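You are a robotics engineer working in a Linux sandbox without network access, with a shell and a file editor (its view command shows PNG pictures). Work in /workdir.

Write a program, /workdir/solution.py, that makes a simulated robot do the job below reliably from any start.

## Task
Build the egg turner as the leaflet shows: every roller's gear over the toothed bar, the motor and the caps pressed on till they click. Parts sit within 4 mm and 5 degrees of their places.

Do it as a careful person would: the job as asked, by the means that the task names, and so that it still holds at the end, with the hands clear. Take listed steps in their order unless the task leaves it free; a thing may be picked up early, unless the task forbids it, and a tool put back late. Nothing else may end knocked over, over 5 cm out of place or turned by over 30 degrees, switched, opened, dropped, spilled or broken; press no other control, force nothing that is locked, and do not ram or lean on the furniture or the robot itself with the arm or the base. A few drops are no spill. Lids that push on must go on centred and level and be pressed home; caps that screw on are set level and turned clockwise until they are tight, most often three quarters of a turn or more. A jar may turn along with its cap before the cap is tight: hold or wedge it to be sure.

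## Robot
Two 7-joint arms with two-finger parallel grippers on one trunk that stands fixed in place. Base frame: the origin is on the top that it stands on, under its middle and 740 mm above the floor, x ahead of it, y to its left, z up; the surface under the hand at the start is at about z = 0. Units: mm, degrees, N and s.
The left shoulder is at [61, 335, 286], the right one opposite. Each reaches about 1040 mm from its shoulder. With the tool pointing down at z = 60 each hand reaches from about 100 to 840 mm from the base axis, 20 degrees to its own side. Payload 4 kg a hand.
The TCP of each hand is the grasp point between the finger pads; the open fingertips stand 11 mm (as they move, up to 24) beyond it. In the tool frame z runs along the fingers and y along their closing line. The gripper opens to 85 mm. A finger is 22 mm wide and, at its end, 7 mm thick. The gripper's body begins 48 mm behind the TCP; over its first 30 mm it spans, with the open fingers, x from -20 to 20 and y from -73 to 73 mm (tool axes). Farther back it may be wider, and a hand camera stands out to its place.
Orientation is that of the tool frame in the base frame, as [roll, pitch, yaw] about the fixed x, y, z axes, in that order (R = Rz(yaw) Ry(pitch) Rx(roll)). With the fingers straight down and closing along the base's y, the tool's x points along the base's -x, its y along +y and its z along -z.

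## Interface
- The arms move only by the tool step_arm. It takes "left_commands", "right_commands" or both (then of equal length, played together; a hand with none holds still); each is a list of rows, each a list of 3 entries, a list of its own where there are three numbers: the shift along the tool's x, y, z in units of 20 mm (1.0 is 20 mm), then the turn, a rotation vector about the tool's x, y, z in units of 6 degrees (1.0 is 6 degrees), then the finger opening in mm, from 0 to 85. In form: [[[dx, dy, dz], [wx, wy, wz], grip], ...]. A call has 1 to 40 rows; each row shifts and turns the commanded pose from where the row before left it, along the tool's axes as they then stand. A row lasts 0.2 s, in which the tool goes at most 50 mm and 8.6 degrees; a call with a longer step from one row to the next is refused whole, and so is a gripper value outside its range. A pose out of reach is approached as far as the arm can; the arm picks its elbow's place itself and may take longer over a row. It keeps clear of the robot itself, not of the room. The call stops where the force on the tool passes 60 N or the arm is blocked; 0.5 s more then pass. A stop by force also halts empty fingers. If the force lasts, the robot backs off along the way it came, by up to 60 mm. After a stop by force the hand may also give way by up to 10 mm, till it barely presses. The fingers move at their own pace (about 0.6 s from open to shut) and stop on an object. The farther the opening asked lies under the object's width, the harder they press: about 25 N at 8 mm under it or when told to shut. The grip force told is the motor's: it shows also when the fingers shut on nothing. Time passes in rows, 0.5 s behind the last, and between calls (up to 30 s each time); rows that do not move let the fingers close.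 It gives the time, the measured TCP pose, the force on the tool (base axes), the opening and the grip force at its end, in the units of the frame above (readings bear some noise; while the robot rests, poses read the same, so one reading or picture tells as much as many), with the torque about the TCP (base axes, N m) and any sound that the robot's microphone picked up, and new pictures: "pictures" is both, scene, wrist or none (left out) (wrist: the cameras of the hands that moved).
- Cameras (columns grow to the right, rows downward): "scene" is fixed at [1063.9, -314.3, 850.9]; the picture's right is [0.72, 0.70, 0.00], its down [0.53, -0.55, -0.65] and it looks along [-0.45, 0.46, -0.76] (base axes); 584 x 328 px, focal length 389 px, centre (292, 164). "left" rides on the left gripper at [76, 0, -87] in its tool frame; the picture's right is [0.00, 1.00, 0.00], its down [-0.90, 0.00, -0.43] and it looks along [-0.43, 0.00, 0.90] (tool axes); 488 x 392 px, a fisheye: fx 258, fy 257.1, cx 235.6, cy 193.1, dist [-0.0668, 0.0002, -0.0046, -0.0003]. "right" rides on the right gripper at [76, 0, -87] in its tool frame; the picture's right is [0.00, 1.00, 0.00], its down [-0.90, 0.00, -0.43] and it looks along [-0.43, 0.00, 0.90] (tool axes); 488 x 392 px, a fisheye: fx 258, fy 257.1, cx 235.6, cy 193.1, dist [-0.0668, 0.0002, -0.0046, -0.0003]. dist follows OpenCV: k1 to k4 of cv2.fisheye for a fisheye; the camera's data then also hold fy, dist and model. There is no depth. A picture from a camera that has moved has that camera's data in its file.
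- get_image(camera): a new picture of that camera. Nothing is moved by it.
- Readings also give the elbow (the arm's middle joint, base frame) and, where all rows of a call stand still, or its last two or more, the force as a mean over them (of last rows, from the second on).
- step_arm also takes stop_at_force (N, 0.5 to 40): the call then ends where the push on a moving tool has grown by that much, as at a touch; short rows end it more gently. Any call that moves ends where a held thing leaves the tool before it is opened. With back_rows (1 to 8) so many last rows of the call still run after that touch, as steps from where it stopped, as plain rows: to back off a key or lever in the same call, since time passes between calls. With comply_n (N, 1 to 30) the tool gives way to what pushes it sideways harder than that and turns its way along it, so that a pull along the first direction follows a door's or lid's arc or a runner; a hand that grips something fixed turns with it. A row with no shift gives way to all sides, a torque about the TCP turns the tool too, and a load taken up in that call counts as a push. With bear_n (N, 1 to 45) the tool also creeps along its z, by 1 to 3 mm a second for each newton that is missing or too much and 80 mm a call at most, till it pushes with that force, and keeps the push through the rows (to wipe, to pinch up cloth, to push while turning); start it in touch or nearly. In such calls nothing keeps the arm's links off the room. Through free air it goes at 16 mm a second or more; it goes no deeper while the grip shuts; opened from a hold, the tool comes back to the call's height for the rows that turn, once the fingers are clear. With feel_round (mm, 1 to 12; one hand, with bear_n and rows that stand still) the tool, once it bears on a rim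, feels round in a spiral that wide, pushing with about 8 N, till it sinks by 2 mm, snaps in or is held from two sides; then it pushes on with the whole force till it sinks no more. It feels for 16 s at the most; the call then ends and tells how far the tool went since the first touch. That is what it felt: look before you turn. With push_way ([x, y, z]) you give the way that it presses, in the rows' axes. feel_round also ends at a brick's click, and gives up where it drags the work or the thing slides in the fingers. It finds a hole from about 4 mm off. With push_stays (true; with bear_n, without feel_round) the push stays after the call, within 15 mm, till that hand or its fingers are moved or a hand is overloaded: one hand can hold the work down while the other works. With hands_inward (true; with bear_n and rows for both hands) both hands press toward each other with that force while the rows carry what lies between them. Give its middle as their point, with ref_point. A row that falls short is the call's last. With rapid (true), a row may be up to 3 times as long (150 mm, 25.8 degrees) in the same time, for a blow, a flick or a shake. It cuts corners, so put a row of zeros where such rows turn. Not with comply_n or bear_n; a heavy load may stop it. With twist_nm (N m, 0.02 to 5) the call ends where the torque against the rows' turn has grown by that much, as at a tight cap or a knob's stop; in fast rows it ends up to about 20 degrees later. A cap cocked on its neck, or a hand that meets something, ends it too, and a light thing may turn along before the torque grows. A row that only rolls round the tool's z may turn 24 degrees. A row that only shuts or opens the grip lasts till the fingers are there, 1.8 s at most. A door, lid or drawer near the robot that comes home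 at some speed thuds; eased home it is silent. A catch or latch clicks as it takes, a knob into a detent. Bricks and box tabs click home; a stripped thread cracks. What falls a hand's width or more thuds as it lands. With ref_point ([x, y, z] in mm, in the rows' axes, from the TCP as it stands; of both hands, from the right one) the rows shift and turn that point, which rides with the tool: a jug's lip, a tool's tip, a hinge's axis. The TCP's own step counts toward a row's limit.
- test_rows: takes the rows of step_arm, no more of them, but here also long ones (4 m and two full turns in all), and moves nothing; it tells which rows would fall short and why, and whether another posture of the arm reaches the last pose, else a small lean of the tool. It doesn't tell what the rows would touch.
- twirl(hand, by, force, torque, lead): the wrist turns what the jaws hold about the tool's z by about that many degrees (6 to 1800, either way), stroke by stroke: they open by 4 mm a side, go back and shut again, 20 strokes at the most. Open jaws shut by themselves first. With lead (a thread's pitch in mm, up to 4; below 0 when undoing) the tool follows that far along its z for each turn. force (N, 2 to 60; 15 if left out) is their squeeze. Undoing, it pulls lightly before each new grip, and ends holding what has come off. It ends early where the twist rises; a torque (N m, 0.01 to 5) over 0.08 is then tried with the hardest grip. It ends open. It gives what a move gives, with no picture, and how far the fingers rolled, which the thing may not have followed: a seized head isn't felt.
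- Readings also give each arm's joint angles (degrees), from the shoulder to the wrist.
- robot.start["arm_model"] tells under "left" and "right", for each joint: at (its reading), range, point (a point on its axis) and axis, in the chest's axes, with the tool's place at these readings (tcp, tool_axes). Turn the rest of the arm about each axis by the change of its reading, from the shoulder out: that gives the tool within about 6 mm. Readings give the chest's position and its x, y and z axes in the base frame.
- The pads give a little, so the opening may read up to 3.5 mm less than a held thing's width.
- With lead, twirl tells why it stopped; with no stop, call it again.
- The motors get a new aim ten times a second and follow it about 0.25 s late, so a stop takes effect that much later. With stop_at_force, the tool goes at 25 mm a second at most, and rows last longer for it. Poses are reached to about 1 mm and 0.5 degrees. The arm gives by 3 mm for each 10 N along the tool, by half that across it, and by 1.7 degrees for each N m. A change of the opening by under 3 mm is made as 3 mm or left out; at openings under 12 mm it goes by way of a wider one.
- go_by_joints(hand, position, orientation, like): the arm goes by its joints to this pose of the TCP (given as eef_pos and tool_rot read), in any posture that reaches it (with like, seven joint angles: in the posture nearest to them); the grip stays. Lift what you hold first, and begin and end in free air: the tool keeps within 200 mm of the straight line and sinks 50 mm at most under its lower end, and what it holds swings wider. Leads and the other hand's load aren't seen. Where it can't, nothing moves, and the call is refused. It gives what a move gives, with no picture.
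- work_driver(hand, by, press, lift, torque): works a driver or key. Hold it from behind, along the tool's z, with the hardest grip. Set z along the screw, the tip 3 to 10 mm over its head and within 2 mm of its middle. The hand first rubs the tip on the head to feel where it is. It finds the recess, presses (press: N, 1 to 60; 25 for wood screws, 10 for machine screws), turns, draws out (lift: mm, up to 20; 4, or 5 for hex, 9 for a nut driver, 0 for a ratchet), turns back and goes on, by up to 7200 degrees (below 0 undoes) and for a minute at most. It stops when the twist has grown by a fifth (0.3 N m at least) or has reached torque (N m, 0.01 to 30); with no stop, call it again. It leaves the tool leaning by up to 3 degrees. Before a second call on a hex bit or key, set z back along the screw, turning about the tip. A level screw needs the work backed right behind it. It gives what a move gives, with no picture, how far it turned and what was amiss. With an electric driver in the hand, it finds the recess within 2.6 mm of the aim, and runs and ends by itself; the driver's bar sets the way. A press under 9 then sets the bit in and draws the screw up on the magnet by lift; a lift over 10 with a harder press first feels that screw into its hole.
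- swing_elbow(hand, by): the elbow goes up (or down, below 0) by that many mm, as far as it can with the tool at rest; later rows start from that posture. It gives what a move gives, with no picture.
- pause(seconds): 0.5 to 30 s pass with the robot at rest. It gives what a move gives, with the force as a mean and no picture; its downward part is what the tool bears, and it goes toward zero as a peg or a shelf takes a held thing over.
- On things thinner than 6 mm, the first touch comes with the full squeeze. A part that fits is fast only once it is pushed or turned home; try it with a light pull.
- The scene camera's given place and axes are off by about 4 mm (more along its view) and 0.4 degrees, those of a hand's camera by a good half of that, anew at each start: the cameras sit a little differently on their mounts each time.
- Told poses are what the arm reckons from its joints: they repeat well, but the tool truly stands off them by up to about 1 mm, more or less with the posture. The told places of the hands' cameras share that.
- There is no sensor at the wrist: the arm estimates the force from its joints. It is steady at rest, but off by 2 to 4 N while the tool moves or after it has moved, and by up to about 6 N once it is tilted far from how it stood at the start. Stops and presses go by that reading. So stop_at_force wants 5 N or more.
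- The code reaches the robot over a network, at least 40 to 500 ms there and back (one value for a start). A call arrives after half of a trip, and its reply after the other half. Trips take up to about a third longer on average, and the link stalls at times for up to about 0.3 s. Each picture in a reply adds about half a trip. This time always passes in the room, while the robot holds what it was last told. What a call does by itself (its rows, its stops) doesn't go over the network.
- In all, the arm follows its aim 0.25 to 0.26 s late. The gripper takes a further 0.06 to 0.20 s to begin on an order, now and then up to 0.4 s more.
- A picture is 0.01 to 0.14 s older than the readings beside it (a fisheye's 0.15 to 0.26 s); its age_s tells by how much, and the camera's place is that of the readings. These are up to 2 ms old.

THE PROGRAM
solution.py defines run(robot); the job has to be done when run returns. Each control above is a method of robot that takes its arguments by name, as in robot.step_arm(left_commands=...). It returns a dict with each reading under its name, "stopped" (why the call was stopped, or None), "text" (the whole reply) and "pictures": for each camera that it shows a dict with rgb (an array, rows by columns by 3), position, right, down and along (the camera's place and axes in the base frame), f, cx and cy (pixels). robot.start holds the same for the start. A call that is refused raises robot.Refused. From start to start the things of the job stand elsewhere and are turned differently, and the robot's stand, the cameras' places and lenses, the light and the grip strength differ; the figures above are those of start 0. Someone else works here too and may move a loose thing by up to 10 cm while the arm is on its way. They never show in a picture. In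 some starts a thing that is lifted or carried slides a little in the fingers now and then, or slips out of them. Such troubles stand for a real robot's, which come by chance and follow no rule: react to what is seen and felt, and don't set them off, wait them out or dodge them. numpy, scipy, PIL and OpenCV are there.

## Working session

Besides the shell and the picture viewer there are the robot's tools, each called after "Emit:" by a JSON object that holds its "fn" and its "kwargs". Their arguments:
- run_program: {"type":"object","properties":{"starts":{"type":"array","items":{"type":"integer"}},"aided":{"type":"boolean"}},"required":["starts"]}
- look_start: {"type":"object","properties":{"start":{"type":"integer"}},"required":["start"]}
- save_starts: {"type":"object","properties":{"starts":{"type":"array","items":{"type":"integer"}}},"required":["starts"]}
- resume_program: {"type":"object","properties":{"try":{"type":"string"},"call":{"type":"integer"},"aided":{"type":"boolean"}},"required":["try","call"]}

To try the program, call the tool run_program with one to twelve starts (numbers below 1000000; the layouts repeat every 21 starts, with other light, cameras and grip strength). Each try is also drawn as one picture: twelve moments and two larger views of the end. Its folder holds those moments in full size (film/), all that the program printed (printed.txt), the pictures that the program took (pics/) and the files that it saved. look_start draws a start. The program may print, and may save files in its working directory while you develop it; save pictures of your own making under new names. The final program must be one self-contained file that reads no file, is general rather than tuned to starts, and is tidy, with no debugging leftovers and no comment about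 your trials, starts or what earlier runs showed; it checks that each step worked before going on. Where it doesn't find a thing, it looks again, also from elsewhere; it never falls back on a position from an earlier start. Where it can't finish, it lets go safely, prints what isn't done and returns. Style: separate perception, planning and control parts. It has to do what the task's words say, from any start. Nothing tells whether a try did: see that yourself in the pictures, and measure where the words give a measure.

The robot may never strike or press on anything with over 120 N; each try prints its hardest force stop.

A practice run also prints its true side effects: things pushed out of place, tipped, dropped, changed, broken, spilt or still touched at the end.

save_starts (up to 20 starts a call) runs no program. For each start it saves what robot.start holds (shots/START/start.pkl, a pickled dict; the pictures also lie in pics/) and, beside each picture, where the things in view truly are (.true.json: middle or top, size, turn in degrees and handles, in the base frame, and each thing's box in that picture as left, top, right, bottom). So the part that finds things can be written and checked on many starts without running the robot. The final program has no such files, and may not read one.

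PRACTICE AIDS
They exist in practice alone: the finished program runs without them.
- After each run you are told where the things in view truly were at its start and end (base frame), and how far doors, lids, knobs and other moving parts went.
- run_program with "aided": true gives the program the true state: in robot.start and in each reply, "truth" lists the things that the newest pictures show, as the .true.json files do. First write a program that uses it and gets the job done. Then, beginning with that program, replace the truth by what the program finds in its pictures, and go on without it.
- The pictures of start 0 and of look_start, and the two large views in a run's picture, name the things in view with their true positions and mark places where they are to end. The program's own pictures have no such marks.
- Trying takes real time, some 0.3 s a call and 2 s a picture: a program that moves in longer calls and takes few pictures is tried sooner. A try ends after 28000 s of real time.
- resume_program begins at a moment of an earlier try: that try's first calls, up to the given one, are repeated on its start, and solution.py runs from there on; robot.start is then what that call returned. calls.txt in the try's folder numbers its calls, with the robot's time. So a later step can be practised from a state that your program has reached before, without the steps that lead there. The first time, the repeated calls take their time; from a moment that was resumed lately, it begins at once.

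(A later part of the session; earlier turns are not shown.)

```bash
cd /workdir; cat src/40_control.py; sed -n 1,260p src/50_job.py
```

```text
# ======================================================================================
# Control
# ======================================================================================

STIFFNESS = 2.1                 # of an arm that presses down, in N per mm


class Trouble(Exception):
    """A step didn't go as planned; the job backs off, looks and tries again."""


class Arm:
    """One arm with its gripper and its camera.

    Rows build on the pose last commanded, which the robot doesn't tell. aim is the arm's own
    account of it; each arrival, which scatters a little, corrects that account by a share.
    """

    def __init__(self, robot, side):
        self.robot, self.side = robot, side
        self.grip, self.clicks = 85.0, 0
        self._read(robot.start)
        self._forget_aim()
        picture = robot.start["pictures"][side]
        axes = Rotation.from_matrix(np.transpose([picture[k] for k in ("right", "down", "along")])).as_matrix()
        self.mount, self.gain = inverse(self.pose) @ pose_of(axes, picture["position"]), exposure_gain(picture)

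    def _read(self, reply):
        self.reply = reply
        rotation = Rotation.from_euler("xyz", reply[self.side + "_tool_rot"], degrees=True)
        self.pose = pose_of(rotation.as_matrix(), reply[self.side + "_eef_pos"])
        self.opening = reply[self.side + "_grip_width"]
        self.force = np.asarray(reply[self.side + "_force"], float)
        self.joints = np.asarray(reply[self.side + "_joint angles"], float)
        sounds = [line for line in reply["text"].lower().splitlines() if line.startswith("heard")]
        self.clicks += any(word in line for line in sounds for word in ("click", "snap"))

    def _forget_aim(self):
        self.aim, self.arrivals = self.pose, 0

    def _rows(self, way, pace):
        rows, last = [], self.aim
        for pose in way:
            step = six_of(inverse(last) @ pose)
            count = max(1, int(np.ceil(max(np.linalg.norm(step[:3]) / pace, np.linalg.norm(step[3:]) / 8.4))))
            for k in range(count):
                along = nudge(step * k / count)[:3, :3].T @ step[:3]
                rows.append([(along / count / 20).tolist(), (step[3:] / count / 6).tolist(), self.grip])
            last = pose
        return rows

    def move(self, *way, grip=None, still=0, pace=48.0, **options):
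        """Go through the poses in straight lines. Tells why the robot stopped, if it did."""
        self.grip = self.grip if grip is None else float(np.clip(grip, 0, 85))
        rows = self._rows(way, pace) + [[[0, 0, 0], [0, 0, 0], self.grip]] * still
        self.aim = way[-1] if way else self.aim
        while rows:
            batch, rows = rows[:40], rows[40:]
            wanted = {k: v for k, v in options.items() if k != "pictures" or not rows}
            try:
                self._read(self.robot.step_arm(**{self.side + "_commands": batch}, **wanted))
            except self.robot.Refused as refusal:
                self._forget_aim()
                raise Trouble(f"the {self.side} arm refused a move: {refusal}") from refusal
            if self.reply["stopped"]:
                self._forget_aim()
                return self.reply["stopped"]
        return None

    def miss(self, goal):
        """How far the tool is from a goal; a degree counts as two millimetres."""
        return float(np.linalg.norm(six_of(inverse(goal) @ self.pose) * (1, 1, 1, 2, 2, 2)))

    def go(self, *way, **options):
        """A move through free air, which has to arrive."""
        stopped = self.move(*way, **options)
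        if way and not stopped and self.miss(way[-1]) > 4:
            self._forget_aim()
            stopped = self.move(way[-1], **options)
        if stopped or (way and self.miss(way[-1]) > 6):
            self._forget_aim()
            raise Trouble(f"the {self.side} arm didn't arrive: {stopped or 'it fell short'}")
        if way:
            self.arrivals += 1
            self.aim = self.aim @ nudge(max(0.25, 1 / self.arrivals) * six_of(inverse(self.aim) @ self.pose))

    def travel(self, goal, **options):
        """Up, across at a clear height and down again."""
        start, end = raised(self.pose), raised(goal)
        way = [start, start] if start[2, 3] > self.pose[2, 3] + 1 else []
        way += route(self.side, start, end)
        self.go(*way, *([end, goal] if end[2, 3] > goal[2, 3] + 1 else []), **options)

    def withdraw(self, back):
        """Draw the fingers back in the tool's own axes, and go aside."""
        self.move(self.pose @ back, pace=8)
        self.travel(self.park_pose)

    def view(self):
        return View(self.reply["pictures"][self.side], self.pose, self.mount, self.opening, self.gain)

    def look(self, goal=None, direct=False, **options):
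        """Come to rest, at a goal if there is one, and take a picture."""
        if goal is None or direct:
            self.go(*([] if goal is None else [goal]), still=3, pictures="wrist", **options)
        else:
            self.travel(goal, still=3, pictures="wrist", **options)
        return self.view()

    def unwind(self):
        """Go aside by the joints, into the plain posture with the elbow up; failing that, by rows."""
        goal = self.park_pose
        sign, outward = (-1 if self.side == "left" else 1), bearing(self.side, goal)
        like = [sign * outward, 25, 0, 90, 0, 65, sign * wrap(yaw_of(goal) - outward)]
        orientation = Rotation.from_matrix(goal[:3, :3]).as_euler("xyz", degrees=True)
        self.go(raised(self.pose, 230))
        try:
            self._read(self.robot.go_by_joints(hand=self.side, position=goal[:3, 3].tolist(),
                                               orientation=orientation.tolist(), like=like))
            self._forget_aim()
        except self.robot.Refused:
            self.travel(goal)

    @property
    def park_pose(self):
        return hand_pose((480, 480 if self.side == "left" else -480, 280), 0)

    def feel(self, goal, force=6.0, pace=4.0, **options):
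        """Move slowly toward a goal till something is touched. Tells how far over the goal it ended."""
        self.move(goal, stop_at_force=force, pace=pace, still=1, **options)
        return self.pose[2, 3] - goal[2, 3]

    def press(self, forces, **options):
        """Bear down with one force after the other till a click is heard; then ease off."""
        clicks = self.clicks
        for force in forces:
            stopped = self.move(still=8, bear_n=force, push_way=(-self.pose[2, :3]).tolist(), **options)
            if stopped or self.clicks > clicks:
                break
        self._forget_aim()
        self.move(shift(z=max(0.0, self.force[2] - 3) / STIFFNESS) @ self.pose, pace=5)
        self._forget_aim()


# ======================================================================================
# The job
# ======================================================================================

SURVEY = {"right": (-200, 40), "left": (480, 260)}      # where along y each hand looks over the table
VANTAGES = ((610, 0, 380), (660, -90, 300), (560, 90, 300))     # x, shift along y and height, in turn
KIT = ((BAR, 1), (ROLLER, 6), (KEEPER, 2), (DIVIDER, 2), (DRIVE_ARM, 1), (MOTOR, 1), (CAP, 4))
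# How high over its seat a part is still free of it.
ENTRY = {BAR: 10, ROLLER: 28, KEEPER: 22, CAP: 14, MOTOR: 12, DRIVE_ARM: 18, DIVIDER: 23}
# Each try to seat a part: by how many steps it is shifted along its length, and how firmly it is put down.
TRIES = ((0, 6), (1, 10), (-1, 10))
STEP = {BAR: 0.8, ROLLER: 2.0, KEEPER: 0.8, CAP: 0.8, MOTOR: 0.8, DRIVE_ARM: 0.8, DIVIDER: 1.8}
# The bar comes down clear of the rear wall. Then it leans on that wall, its free end first, to find its channel.
BAR_APPROACH = shift(y=-2.5), flat(MOTOR_X, BAR_Y + 0.5, 0, -0.35) @ shift(-MOTOR_X, -BAR_Y)
TROUBLES_PER_STEP, MOVES_PER_STEP = 12, 40


class Job:
    """Works through the leaflet's steps with one arm at a time, while the other waits aside."""

    def __init__(self, robot):
        self.arms = {side: Arm(robot, side) for side in SHOULDERS}
        self.world, self.active = World(), self.arms["right"]
        self.vantages = itertools.cycle(VANTAGES)
        self.task = None                # the move under way, once its part is in the hand
        self.taken = self.hold = None   # that part's pose in the hand: as it was gripped, and as last seen
        self.slid = False               # whether it has slid there
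        self.misses = 0                 # how often it has failed to go into its seat

    @property
    def held(self):
        return self.task and self.task.thing

    # ---- Arms -------------------------------------------------------------------------

    def use(self, side):
        """Give one arm the work space, after the other has left it."""
        arm = self.arms[side]
        if self.active is not arm:
            self.active.travel(self.active.park_pose)
        self.active = arm
        if abs(arm.joints[2]) > 70 and self.held is None:
            arm.unwind()
        return arm

    def sides(self):
        """What it costs to use each arm."""
        return {side: 0.0 if arm is self.active else 1.5 for side, arm in self.arms.items()}

    # ---- Looking ----------------------------------------------------------------------

    def look_over(self, side, vantage):
        """One hand's views of its half of the table."""
        arm, (x, along, height) = self.use(side), vantage
        return [arm.look(pulled_in(side, camera_pose((x, y + along, height), 0, 12)), grip=85) for y in SURVEY[side]]

    def get_ready(self):
        """Bring both arms into a plain posture, and find the cameras' seats and the kit."""
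        for arm in self.arms.values():
            arm.unwind()
        vantage, views = next(self.vantages), []
        for side in SURVEY:
            own = self.look_over(side, vantage)
            self.calibrate(views + own)
            for view in own:
                view.mount = self.active.mount
            views += own
        self.take_stock(views)
        return True

    def calibrate(self, views):
        """Find how the camera sits on the active hand, from close views of the frame."""
        arm, frame = self.active, find_base(views, self.world, FRAME)
        if frame is None:
            raise Trouble("the frame isn't in sight")
        middle = frame[:3, 3] + (0, 0, 120)
        poses = [hand_pose(middle, yaw) for yaw in (-60, 20, 100)] + [camera_pose(middle + (-100, 0, 130), 0, 35)]
        close = [arm.look(pulled_in(arm.side, pose)) for pose in poses]
        mount, frame = fit_mount(close, frame)
        if not all(convincing(fit_outline([view], FRAME, frame, np.full(6, 0.3), (), (2,))) for view in close):
            raise Trouble("the views of the frame don't agree")
        arm.mount, self.world.frame = mount, frame

    def take_stock(self, views):
        """Find the frame, the board and all loose parts anew."""
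        world = self.world
        world.loose = []
        for kind in (FRAME, BOARD):
            pose = find_base(views, world, kind)
            if pose is None:
                raise Trouble(f"the {kind.name} isn't in sight")
            setattr(world, kind.name, pose)
        for kind, count in KIT:
            count -= len(world.in_frame(kind))
            if count:
                world.loose += [Thing(kind, fit.pose) for fit in search(views, world, kind, count, world.area())]

    def survey(self):
        """Look over the whole table again, each time from other places."""
        vantage, sides = next(self.vantages), self.sides()
        self.take_stock([view for side in sorted(sides, key=sides.get) for view in self.look_over(side, vantage)])

    def examine(self, thing, side, yaw):
        """Look closely at a loose part, and follow it if it has been moved."""
        arm, small = self.use(side), thing.kind in (CAP, MOTOR)
        for _ in range(3):
            target = thing.pose[:3, 3]
            stations = ((150, 30, 25), (160, 0, -25)) if small else ((230, 20, 55), (210, 15, -55))
            views = [arm.look(look_pose(side, target, yaw, *station), grip=85) for station in stations]
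            fit = refind(views, self.world, thing)
            if fit is None:
                views.append(arm.look(look_pose(side, target, bearing(side, thing.pose), 300, 10)))
                fit = refind(views, self.world, thing)
            if fit is None:
                break
            thing.pose = fit.pose
            if np.linalg.norm(fit.pose[:3, 3] - target) < 25:
                return views
        self.world.loose.remove(thing)
        raise Trouble(f"a {thing.kind.name} isn't where it was")

    def watch_frame(self, views):
        """Bring the frame's pose up to date. Where close views leave a doubt, one from high up decides."""
        arm, world = self.active, self.world
        fit = track_frame(views, world, [(self.held.kind.shape, arm.pose @ self.hold)] if self.task else [])
        if not certain(fit):
            note("frame in doubt", fit)
            back, above = arm.pose, camera_pose(world.frame[:3, 3] + (50, 0, 340), 0, 5)
            pose = find_base([arm.look(pulled_in(arm.side, above))], world, FRAME)
            if pose is None:
                raise Trouble("the frame isn't in sight")
            if offset(FRAME, pose, fit.pose) > 4:
                world.frame = pose
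                raise Trouble("the frame isn't where it was")
            arm.travel(back)
        world.frame = fit.pose

    def watch_held(self, view):
        """Bring the held part's pose in the hand up to date."""
        fit, slid = fit_held(view, self.held.kind, self.taken, self.world.scene())
        note("held", fit, "SLID" * slid, six_of(inverse(self.taken) @ fit.pose))
        if fit.support < 0.4:
            raise Trouble(f"the {self.held.kind.name} isn't in the hand as it was")
        self.hold = fit.pose
        if slid:
            self.taken, self.slid = fit.pose, True

    def side_views(self, target):
        """Look at a point of the frame from over the frame's middle and from straight above."""
        arm, yaw = self.active, yaw_of(self.active.pose)
        inward = np.sign(target[:2] @ heading(yaw - yaw_of(self.world.frame) - 90) + 1e-6)
        views = [arm.look(look_pose(arm.side, apply(self.world.frame, target), yaw, 200, 20, aside * inward), grip=85)
                 for aside in (110, -15)]
        self.watch_frame(views)
        return views

    def check(self, thing):
        """Look whether a part sits in its seat; if it doesn't, it counts as loose again."""
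        world = self.world
        fit = fit_seated(self.side_views(thing.pose[:3, 3]), world, thing)
        note("check " + thing.kind.name, fit, *end_shifts(thing.kind, fit.pose, world.frame @ thing.seat))
        if fit.score < 0.75 or not sits(world, thing, fit):
            world.unfit(thing, fit.pose)
            raise Trouble(f"a {thing.kind.name} doesn't sit in its place")
        thing.pose = slid_along(world, thing, fit)

    def review(self, *kinds):
        """Look whether all parts of some kinds still sit in their seats."""
        world, views = self.world, self.side_views(np.array([30.0, 0.0, 80.0]))
        for thing in [thing for kind in kinds for thing in world.in_frame(kind)]:
            fit = fit_seated(views, world, thing)
            note("review " + thing.kind.name, fit, *end_shifts(thing.kind, fit.pose, world.frame @ thing.seat))
            if not sits(world, thing, fit):
                self.check(thing)

    # ---- Handling ---------------------------------------------------------------------

    def choose(self, things, seats):
        """Choose the next of some loose parts and look at it. One that has been handled comes first."""
        plans = [plan for thing in things for plan in [plan_seating(self.world, thing, seats, self.sides())] if plan]
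        if plans and not things[-1].disturbed:
            move = min(plans, key=lambda plan: plan[0])[1]
        else:
            move = plan_move(self.world, things[-1], seats, self.sides())
        if move:
            return move.thing, self.examine(move.thing, move.side, yaw_of(move.thing.pose @ move.grasp.hold))
        side = nearer_side(things[-1].pose)
        return things[-1], self.examine(things[-1], side, bearing(side, things[-1].pose))

    def plan(self, thing, seats, views):
        """Plan a part's move; the hand that is to make it takes its own look first."""
        side = self.active.side
        move = plan_move(self.world, thing, seats, self.sides())
        if move and move.side != side:
            views = self.examine(thing, move.side, yaw_of(thing.pose @ move.grasp.hold))
            move = plan_move(self.world, thing, seats, {move.side: 0.0, side: 50.0})
        if move is None:
            self.world.loose.remove(thing)
            raise Trouble(f"there is no way to take the {thing.kind.name}")
        return move, views

    def grip(self, arm, hand, grasp, name):
        """Bring an arm's open fingers round a part and shut them. Tells the hand's pose as they began to shut."""
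        if arm.feel(hand) > 2.5:
            raise Trouble(f"the fingers met something over the {name}")
        before = arm.pose
        arm.move(grip=0, still=1)
        if not grasp.width - 4.5 < arm.opening < grasp.width + 3:
            arm.move(grip=max(grasp.opening, arm.opening + 6), still=1)
            raise Trouble(f"the fingers didn't shut on the {name}")
        return before

    def pick(self, move, views):
        """Look once more from just over the part, take it and lift it."""
        arm, thing, grasp = self.use(move.side), move.thing, move.grasp
        top = apply(thing.pose, thing.kind.shape.corners)[:, 2].max()
        hand = thing.pose @ grasp.hold
        rise = top + 8 - apply(hand, gripper_shape(int(grasp.opening)).corners)[:, 2].min()
        view = arm.look(shift(z=rise) @ hand, grip=grasp.opening)
        pose = confirm(views, view, self.world, thing)
        if pose is None:
            raise Trouble(f"the {thing.kind.name} has been moved")
        thing.pose, hand = pose, pose @ grasp.hold
        arm.move(shift(z=rise - 3) @ hand)
        before = self.grip(arm, hand, grasp, thing.kind.name)
        self.task, self.slid, self.misses = move, False, 0
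        self.taken = self.hold = gripped(thing.kind, grasp, inverse(before) @ thing.pose)
        self.world.loose.remove(thing)
        arm.go(shift(z=20) @ arm.pose, pace=7)

    def let_go(self, opening):
        """Open a little and draw the fingers straight up."""
        arm, thing, self.task = self.active, self.held, None
        thing.pose, thing.disturbed = arm.pose @ self.hold, True
        self.world.loose.append(thing)
        arm.move(grip=opening, still=1)
        arm.move(shift(z=25) @ arm.pose, pace=8)

    def set_down(self, goal):
        arm, thing, hand = self.active, self.held, goal @ inverse(self.hold)
        arm.travel(shift(z=20) @ hand)
        arm.feel(hand, pace=2.5)
        self.let_go(self.task.grasp.opening)
        if tilt_of(thing.pose) < 45:
            thing.pose = fallen(self.world, thing)

    def hand_over(self):
        """Hold the part out to the other hand, and let go of it once that has it."""
        giver, move, onward = self.active, self.task, self.task.onward
        taker, kind = self.arms[onward.side], move.thing.kind
        self.watch_held(giver.look(move.goal @ inverse(self.hold)))
        part, back = giver.pose @ self.hold, shift(z=-45)
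        hand = part @ onward.grasp.hold
        try:
            taker.travel(hand @ back, grip=onward.grasp.opening + 6)
            before = self.grip(taker, hand, onward.grasp, kind.name)
        except Trouble:
            taker.withdraw(back)
```

```bash
cd /workdir; sed -n 261,470p src/50_job.py; cat dev/base.py; cat dev/drop_hook.py; cat dev/t2.py
```

```text
            raise
        giver.move(grip=move.grasp.opening, still=1)
        self.active, self.task, self.slid, self.misses = taker, onward, True, 0
        self.taken = self.hold = gripped(kind, onward.grasp, inverse(before) @ part)
        giver.withdraw(back)

    def line_up(self, goal):
        """Hold the part over a place in the frame and look at both, till they agree."""
        arm, kind = self.active, self.held.kind
        lift = shift(z=68 - apply(goal, kind.shape.corners)[:, 2].min())
        for arrived in (False, True, True):
            hand = self.world.frame @ goal @ inverse(self.hold)
            if not reaches(arm.side, hand, margin=8):
                self.misses = len(TRIES)
                raise Trouble(f"the {kind.name} can't be brought to its place as it is held")
            if kind in (CAP, MOTOR) and not arrived:
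                hanging = (lift @ hand)[2, 3] - self.world.frame[2, 3] - 68
                arm.go(*low_route(self.world, arm.side, arm.pose, lift @ hand, hanging))
            view = arm.look(lift @ hand, direct=arrived or kind in (CAP, MOTOR))
            self.watch_held(view)
            self.watch_frame([view])
            if offset(kind, view.hand @ self.hold, lift @ self.world.frame @ goal) < 3:
                break

    def lower(self, goal):
        """Bring the held part down into its seat. Tells how high over that it came to rest.

        A part that has slid in the fingers is known less well, so the hand feels deeper for its seat.
        """
        arm, kind = self.active, self.held.kind
        first, last = BAR_APPROACH if kind is BAR else (np.eye(4), np.eye(4))
        self.line_up(first @ goal)
        steps, force = TRIES[self.misses]
        goal, beyond = goal @ shift(x=steps * STEP[kind]), 5.0 if self.slid else 0.5
        over, hand = (self.world.frame @ step @ goal @ inverse(self.hold) for step in (first, last))
        arm.go(shift(z=ENTRY[kind] + 2) @ over, shift(z=ENTRY[kind]) @ hand, still=1, pace=5, stop_at_force=10)
        gap = arm.feel(shift(z=-beyond) @ hand, force, pace=2.5) - beyond
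        note("down " + kind.name, (arm.pose - hand)[:3, 3], arm.force, arm.reply["stopped"] is not None)
        return gap

    def press_home(self, thing):
        """Press a cap or the motor with the fingertips. Tells whether it has clicked or is down."""
        arm, clicks = self.active, self.active.clicks
        opening, top = (20, MOTOR_TOP) if thing.kind is MOTOR else (0, CAP.shape.high[2])
        place = apply(self.world.frame @ thing.seat, (0, 0, top + fingertip(opening)))
        hand = hand_pose(place, yaw_of(arm.pose))
        arm.go(shift(z=30) @ hand)
        arm.go(shift(z=14) @ hand, grip=opening, still=5)
        arm.feel(shift(z=-3) @ hand)
        note("touch", arm.pose[2, 3] - place[2])
        arm.press((25, 35, 45))
        gap = arm.pose[2, 3] - place[2]
        note("pushed", gap, arm.clicks - clicks, arm.force)
        arm.move(shift(z=25) @ arm.pose, pace=8)
        return arm.clicks > clicks or abs(gap) < 1.5

    def insert(self):
        """Put the held part into its seat, and press it on if it is to click."""
        arm, move, world = self.active, self.task, self.world
        thing, clicks = move.thing, arm.clicks
        gap = self.lower(move.goal)
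        if thing.kind in (CAP, MOTOR):
            if gap > 5.5:
                arm.press((10,), feel_round=3)
            if arm.clicks == clicks:
                arm.press((14, 20, 26))
            gap = (arm.pose @ self.hold - world.frame @ move.goal)[2, 3]
            note("pressed", arm.clicks - clicks, gap, arm.force)
        elif gap < 3.5:
            fit, _ = fit_held(arm.look(), thing.kind, self.hold, world.scene())
            gap = overhang(thing.kind, arm.pose @ fit.pose, world.frame @ move.goal) if convincing(fit) else gap
            note("gap", gap, fit)
        clicked = arm.clicks > clicks and thing.kind in (CAP, MOTOR)
        if gap > 4 and not clicked:
            raise Trouble(f"the {thing.kind.name} didn't go down into its place")
        self.let_go(arm.opening + (4 if thing.kind is ROLLER else 8))
        self.finish(thing, move.seat, clicked)

    def finish(self, thing, seat, clicked):
        """Count a part as fitted once it has clicked or is seen in its seat; press it if it has yet to click."""
        self.world.fit(thing, seat)
        if not clicked:
            self.check(thing)
            if thing.kind in (CAP, MOTOR) and not self.press_home(thing):
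                self.world.unfit(thing, self.world.frame @ thing.pose)
                raise Trouble(f"the {thing.kind.name} didn't click")

    def centre_bar(self):
        """Find the bar's pin, and slide the bar back by its tower if the rollers have shifted it."""
        world, bar = self.world, self.world.in_frame(BAR)[0]
        tower = apply(bar.seat, (BAR_PIN_X, 0, 20))
        arm = self.use(nearer_side(world.frame @ shift(*tower)))
        fit = fit_slider(self.side_views(tower), world, bar)
        note("bar", fit, slid_along(world, bar, fit)[0, 3] - bar.seat[0, 3])
        if convincing(fit):
            bar.pose = slid_along(world, bar, fit)
        if apart(bar.pose, bar.seat) < 2.5:
            return True
        grasp = next(grasp for grasp in grasps(bar) if reaches(arm.side, world.frame @ bar.pose @ grasp.hold))
        hand = world.frame @ bar.pose @ grasp.hold
        arm.travel(shift(z=45) @ hand, grip=grasp.width + 9)
        self.grip(arm, hand, grasp, BAR.name)
        arm.feel(shift(*(world.frame @ (bar.seat - bar.pose))[:3, 3]) @ arm.pose, pace=1)
        arm.move(grip=grasp.width + 9, still=1)
        arm.move(shift(z=45) @ arm.pose, pace=8)
        bar.pose = bar.seat
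        return False

    def recover(self):
        """After a trouble: get the hand clear, and find out whether it still holds its part."""
        arm, move = self.active, self.task
        if move:
            self.misses += 1
            if arm.opening < max(move.grasp.width - 4.5, 1.5):
                self.let_go(move.grasp.opening)
                move.thing.pose = fallen(self.world, move.thing)
        arm.move(shift(z=15) @ arm.pose, pace=5)
        arm.move(raised(arm.pose))

    def retire(self):
        """Put down what is still held, and take the hand clear of the work."""
        with contextlib.suppress(Trouble):
            if self.task:
                self.set_down(plan_putting_aside(self.world, self.task, self.hold))
        with contextlib.suppress(Trouble):
            if self.task:
                self.active.feel(shift(z=-200) @ self.active.pose)
                self.let_go(self.task.grasp.opening)
            self.active.travel(self.active.park_pose)

    # ---- Steps ------------------------------------------------------------------------

    def advance(self, kind):
        """Bring one part of a kind into a seat, or nearer to that. Tells whether all of them sit."""
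        world, seats = self.world, open_seats(self.world, kind)
        if not seats:
            if kind in (ROLLER, KEEPER):
                self.review(kind)
            return True
        if self.task is None:
            if not world.spare(kind):
                self.survey()
            if not world.spare(kind):
                raise Trouble(f"no {kind.name} is in sight")
            thing, views = self.choose(world.spare(kind), seats)
            seat = seat_under(world, thing, seats)
            if seat is not None:
                self.finish(thing, seat, clicked=False)
                return False
            self.pick(*self.plan(thing, seats, views))
        if self.misses >= len(TRIES):
            self.set_down(plan_putting_aside(world, self.task, self.hold))
        elif self.task.onward:
            self.hand_over()
        elif self.task.seat is None:
            self.set_down(self.task.goal)
        else:
            self.insert()
        return False

    def conclude(self):
        """See to the last two kinds of parts, which nothing holds down. Tells whether they sit."""
        if not (self.advance(DRIVE_ARM) and self.advance(DIVIDER)):
            return False
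        self.review(DRIVE_ARM, DIVIDER)
        return True

    def persist(self, action, *arguments):
        """Repeat an action till it tells that it is done, backing off after each trouble."""
        troubles = 0
        for _ in range(MOVES_PER_STEP):
            try:
                if action(*arguments):
                    return
            except Trouble as trouble:
                print(f"Trouble: {trouble}.")
                self.recover()
                troubles += 1
                if troubles == TROUBLES_PER_STEP:
                    break
        raise Trouble("a step has failed too often")

    def run(self):
        try:
            self.persist(self.get_ready)
            for kind in (BAR, ROLLER, KEEPER, CAP, MOTOR):
                self.persist(self.advance, kind)
            self.persist(self.centre_bar)
            self.persist(self.conclude)
            print("The egg turner is built.")
        except Trouble as trouble:
            missing = [(len(seats) - len(self.world.in_frame(kind)), kind.name) for kind, seats in SEATS.items()]
            print(f"Not done, as {trouble}. Still to be fitted:",
                  ", ".join(f"{count} x {name}" for count, name in missing if count) or "nothing")
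        finally:
            self.retire()


def run(robot):
    Job(robot).run()
import sys,glob,pickle,time,types
sys.path.insert(0,'/workdir/dev')
from geo import mosaic,save
for f in sorted(glob.glob('/workdir/src/*.py')): exec(compile(open(f).read(),f,'exec'))
np.set_printoptions(precision=2,suppress=True,linewidth=170)
M0=pose_of(np.array([[0,1,0],[-0.9028,0,-0.4301],[-0.4301,0,0.9028]]).T,[75.7,0,-87.25]);M0[:3,:3]=Rotation.from_matrix(M0[:3,:3]).as_matrix()
STARTS=(0,1,2,3,4,5,8,10,13,14,18,19)
def data(st,run='009'):
    D=pickle.load(open(f'/workdir/runs/{run}_start{st}/shots.pkl','rb'))
    try: M=pickle.load(open('/workdir/dev/mounts.pkl','rb'))
    except Exception: M={}
    for s in D['shots']: s['view']=View(s['pic'],s['pose'],M.get((st,s['side']),M0),s['w'])
    return D
def P(T): return np.r_[T[:3,3],Rotation.from_matrix(T[:3,:3]).as_euler('xyz',degrees=True)]
def overlay(view,items,k=2,around=None,half=(60,45),scene=(),gamma=1.0):
    im=cv2.resize((255*(np.clip(view.rgb,0,255)/255)**gamma).astype(np.uint8),None,fx=k,fy=k,interpolation=cv2.INTER_CUBIC)
    for shape,pose in items:
        _,px,n=outline(view,shape,pose,scene)
        for p in px:
            q=(p+.5)*k-.5;cv2.circle(im,(int(q[0]*16),int(q[1]*16)),10,(255,0,255),-1,cv2.LINE_AA,4)
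    if around is not None:
        u=view.project(np.array(around,float));x=int(np.clip(u[0]-half[0],0,488-2*half[0]));y=int(np.clip(u[1]-half[1],0,392-2*half[1]))
        im=im[y*k:(y+2*half[1])*k,x*k:(x+2*half[0])*k]
    return im
KN={k.name:k for k,_ in KIT}
def log(run):
    f=sorted(glob.glob(f'/workdir/runs/{run}*/log.pkl'))[0];L=pickle.load(open(f,'rb'))
    G={s:exposure_gain(dict(rgb=cv2.imread(f[:-7]+f'pics/000_{s}.png'))) for s in('left','right')}
    for v in L['views']:
        v['view']=View(dict(v['pic'],rgb=cv2.imdecode(v['png'],1)),v['hand'],v['mount'],v['w'],G[v['side']])
    return L
def calls(L,a,b):
    for i in range(a,min(b,len(L['calls']))):
        c=L['calls'][i];t=c['text'];snd=[l for l in t.split('\n') if not l.startswith(('left','right','time','chest','pic'))]
        print(i+1,c['side'][0],'%.0f'%c['t'],c['who'],np.round(c['pose'][:3,3],1),'yaw %.0f lean %.1f'%(yaw_of(c['pose']),180-tilt_of(c['pose'])),'d',np.round((c['pose']-c['aim'])[:3,3],1) if c['aim'] is not None else '','w',c['w'],'F',c['f'],' '.join(snd)[:200])
def world_of(s):
    w=World();w.frame,w.board=s['frame'],s['board'];w.loose=[Thing(KN[n],p) for n,p in s['loose']];w.fitted=[Thing(KN[n],p) for n,p in s['fitted']];return w
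def items(v):
    s=v['state'];out=[(KN[n].shape,p) for n,p in s['loose']]
    if s['frame'] is not None: out+=[(KN[n].shape,s['frame']@p) for n,p in s['fitted']]+[(FRAME.shape,s['frame'])]
    if s['held']: out.append((KN[s['held']].shape,v['hand']@s['hold']))
    return out
def sheet(L,idx,n=3,k=1,ov=False,gamma=0.8):
    ims=[overlay(L['views'][i]['view'],items(L['views'][i]) if ov else [],k=k,gamma=gamma,scene=items(L['views'][i]) if ov else ()) for i in idx]
    save(mosaic(ims,n,labels=['%d %s'%(i,L['views'][i]['who'][0]) for i in idx]))
def tru(v,word): return [(np.array(t.get('centre',t.get('top'))).astype(int).tolist(),t.get('tilt')) for t in v['truth'] or [] if word in t['name']]
def bel(v,word): return [np.round(p[:3,3]).astype(int).tolist()+[round(tilt_of(p))] for n,p in v['state']['loose'] if word in n]
def news(L):
    "true places outside the frame that were never seen before"
    known={};out=[]
    for i,v in enumerate(L['views']):
        F=v['state']['frame']
        for t in v['truth'] or []:
            c=np.array(t.get('centre',t.get('top')),float);k=known.setdefault(t['name'],[])
            if all(np.linalg.norm(c-o)>5 for o in k):
                k.append(c)
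                if i>11 and not (abs(apply(inverse(F),c)[:2]-(30,0))<(165,95)).all(): out.append((i,v['who'][0],t['name'],c.astype(int).tolist(),t.get('yaw'),t.get('tilt')))
    return out
def plot(series,xr,yr,size=(700,260),title=''):
    im=np.full((size[1],size[0],3),255,np.uint8)
    def px(x,y): return int((x-xr[0])/(xr[1]-xr[0])*(size[0]-1)),int((yr[1]-y)/(yr[1]-yr[0])*(size[1]-1))
    for y in range(int(yr[0]),int(yr[1])+1): cv2.line(im,px(xr[0],y),px(xr[1],y),(120,)*3 if y==0 else (225,)*3,1)
    for (x,y,m),c in zip(series,((200,0,0),(0,140,0),(0,0,220),(0,0,0))):
        p=[px(a,b) for a,b in zip(x,y)];cv2.polylines(im,[np.array(p)],False,c,1,cv2.LINE_AA)
        for q,k in zip(p,m):
            if k: cv2.circle(im,q,3,c,-1)
    cv2.putText(im,title,(5,15),0,.5,(0,0,0));return im


# ---- dev: drops on purpose ----
_DROP=dict(rng=None,left={})
_CHANCE={BAR:2,ROLLER:2,KEEPER:2,CAP:3,MOTOR:2,DRIVE_ARM:2,DIVIDER:2}
_insert=Job.insert
def _ins(s):
    arm,kind=s.active,s.held.kind
    if _DROP['rng'] is None: _DROP['rng']=np.random.default_rng(int(abs(arm.robot.start['left_eef_pos'][0])*10+abs(arm.robot.start['right_eef_pos'][1])*1000));_DROP['left']=dict(_CHANCE)
    rng=_DROP['rng']
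    if s.misses==0 and _DROP['left'][kind]>0 and (kind not in (ROLLER,CAP) or rng.random()<0.6):
        _DROP['left'][kind]-=1
        hand=s.world.frame@s.task.goal@inverse(s.hold)
        start,end=raised(arm.pose),raised(hand)
        rows=arm._rows([start,start]+route(arm.side,start,end),48)
        k=int(rng.integers(0,max(1,min(len(rows)-2,9))));rows=rows[:k+3]
        for r in rows[k:]: r[2]=min(85,s.task.grasp.width+12)
        arm._read(arm.robot.step_arm(**{arm.side+'_commands':rows}));arm._forget_aim()
        arm.move(grip=0,still=1)
        print('  DROP',kind.name,'row',k,np.round(arm.pose[:3,3]))
        raise Trouble('dropped')
    return _insert(s)
Job.insert=_ins
TROUBLES_PER_STEP=7
_persist=Job.persist
def _per(s,action,*a):
    try: _persist(s,action,*a)
    except Trouble as t:
        print('GAVE UP',action.__name__,[x.name for x in a])
        if s.task: s.retire()
        if a and a[0] in (BAR,MOTOR):
            th=Thing(a[0],None);s.world.loose=[t for t in s.world.loose if t.kind is not a[0]]+[th];s.world.fit(th,SEATS[a[0]][0])
            _DROP['skip']=True
Job.persist=_per
_cb=Job.centre_bar
Job.centre_bar=lambda s: True if _DROP.get('skip') else _cb(s)
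_cc=Job.conclude
Job.conclude=lambda s: s.advance(DIVIDER) if _DROP.get('skip') else _cc(s)
from base import *
im=np.full((760,520,3),255,np.uint8)
def px(p): return (int(p[0]-330),int(520-p[1]))
for s in (100,102,104,106,108,110):
    L=log('014_start%d'%s)
    for i,V in enumerate(L['views']):
        st=V['state']
        if st['held'] in('cap','motor') and V['who'][1]=='line_up' and L['views'][i-1]['who'][1]=='pick':
            w=world_of(st);start=[c for c in L['calls'][:V['call']] if c['who']=='go<pick'][-1]['pose'];t=time.time()
            way=low_route(w,V['side'],start,V['hand'],V['hand'][2,3]-w.frame[2,3]-68)
            print(s,st['held'],V['side'],len(way),'%.1fs'%(time.time()-t),[int(p[2,3]) for p in way],sum(not reaches(V['side'],p,8) for p in way))
            d=np.array([530,150,0])-w.frame[:3,3]
            cv2.polylines(im,[np.array([px(p[:3,3]+d) for p in way])],False,(200,0,0) if st['held']=='cap' else (0,0,220),1,cv2.LINE_AA)
cv2.rectangle(im,px((440,20)),px((620,280)),(0,0,0));save(im)
```

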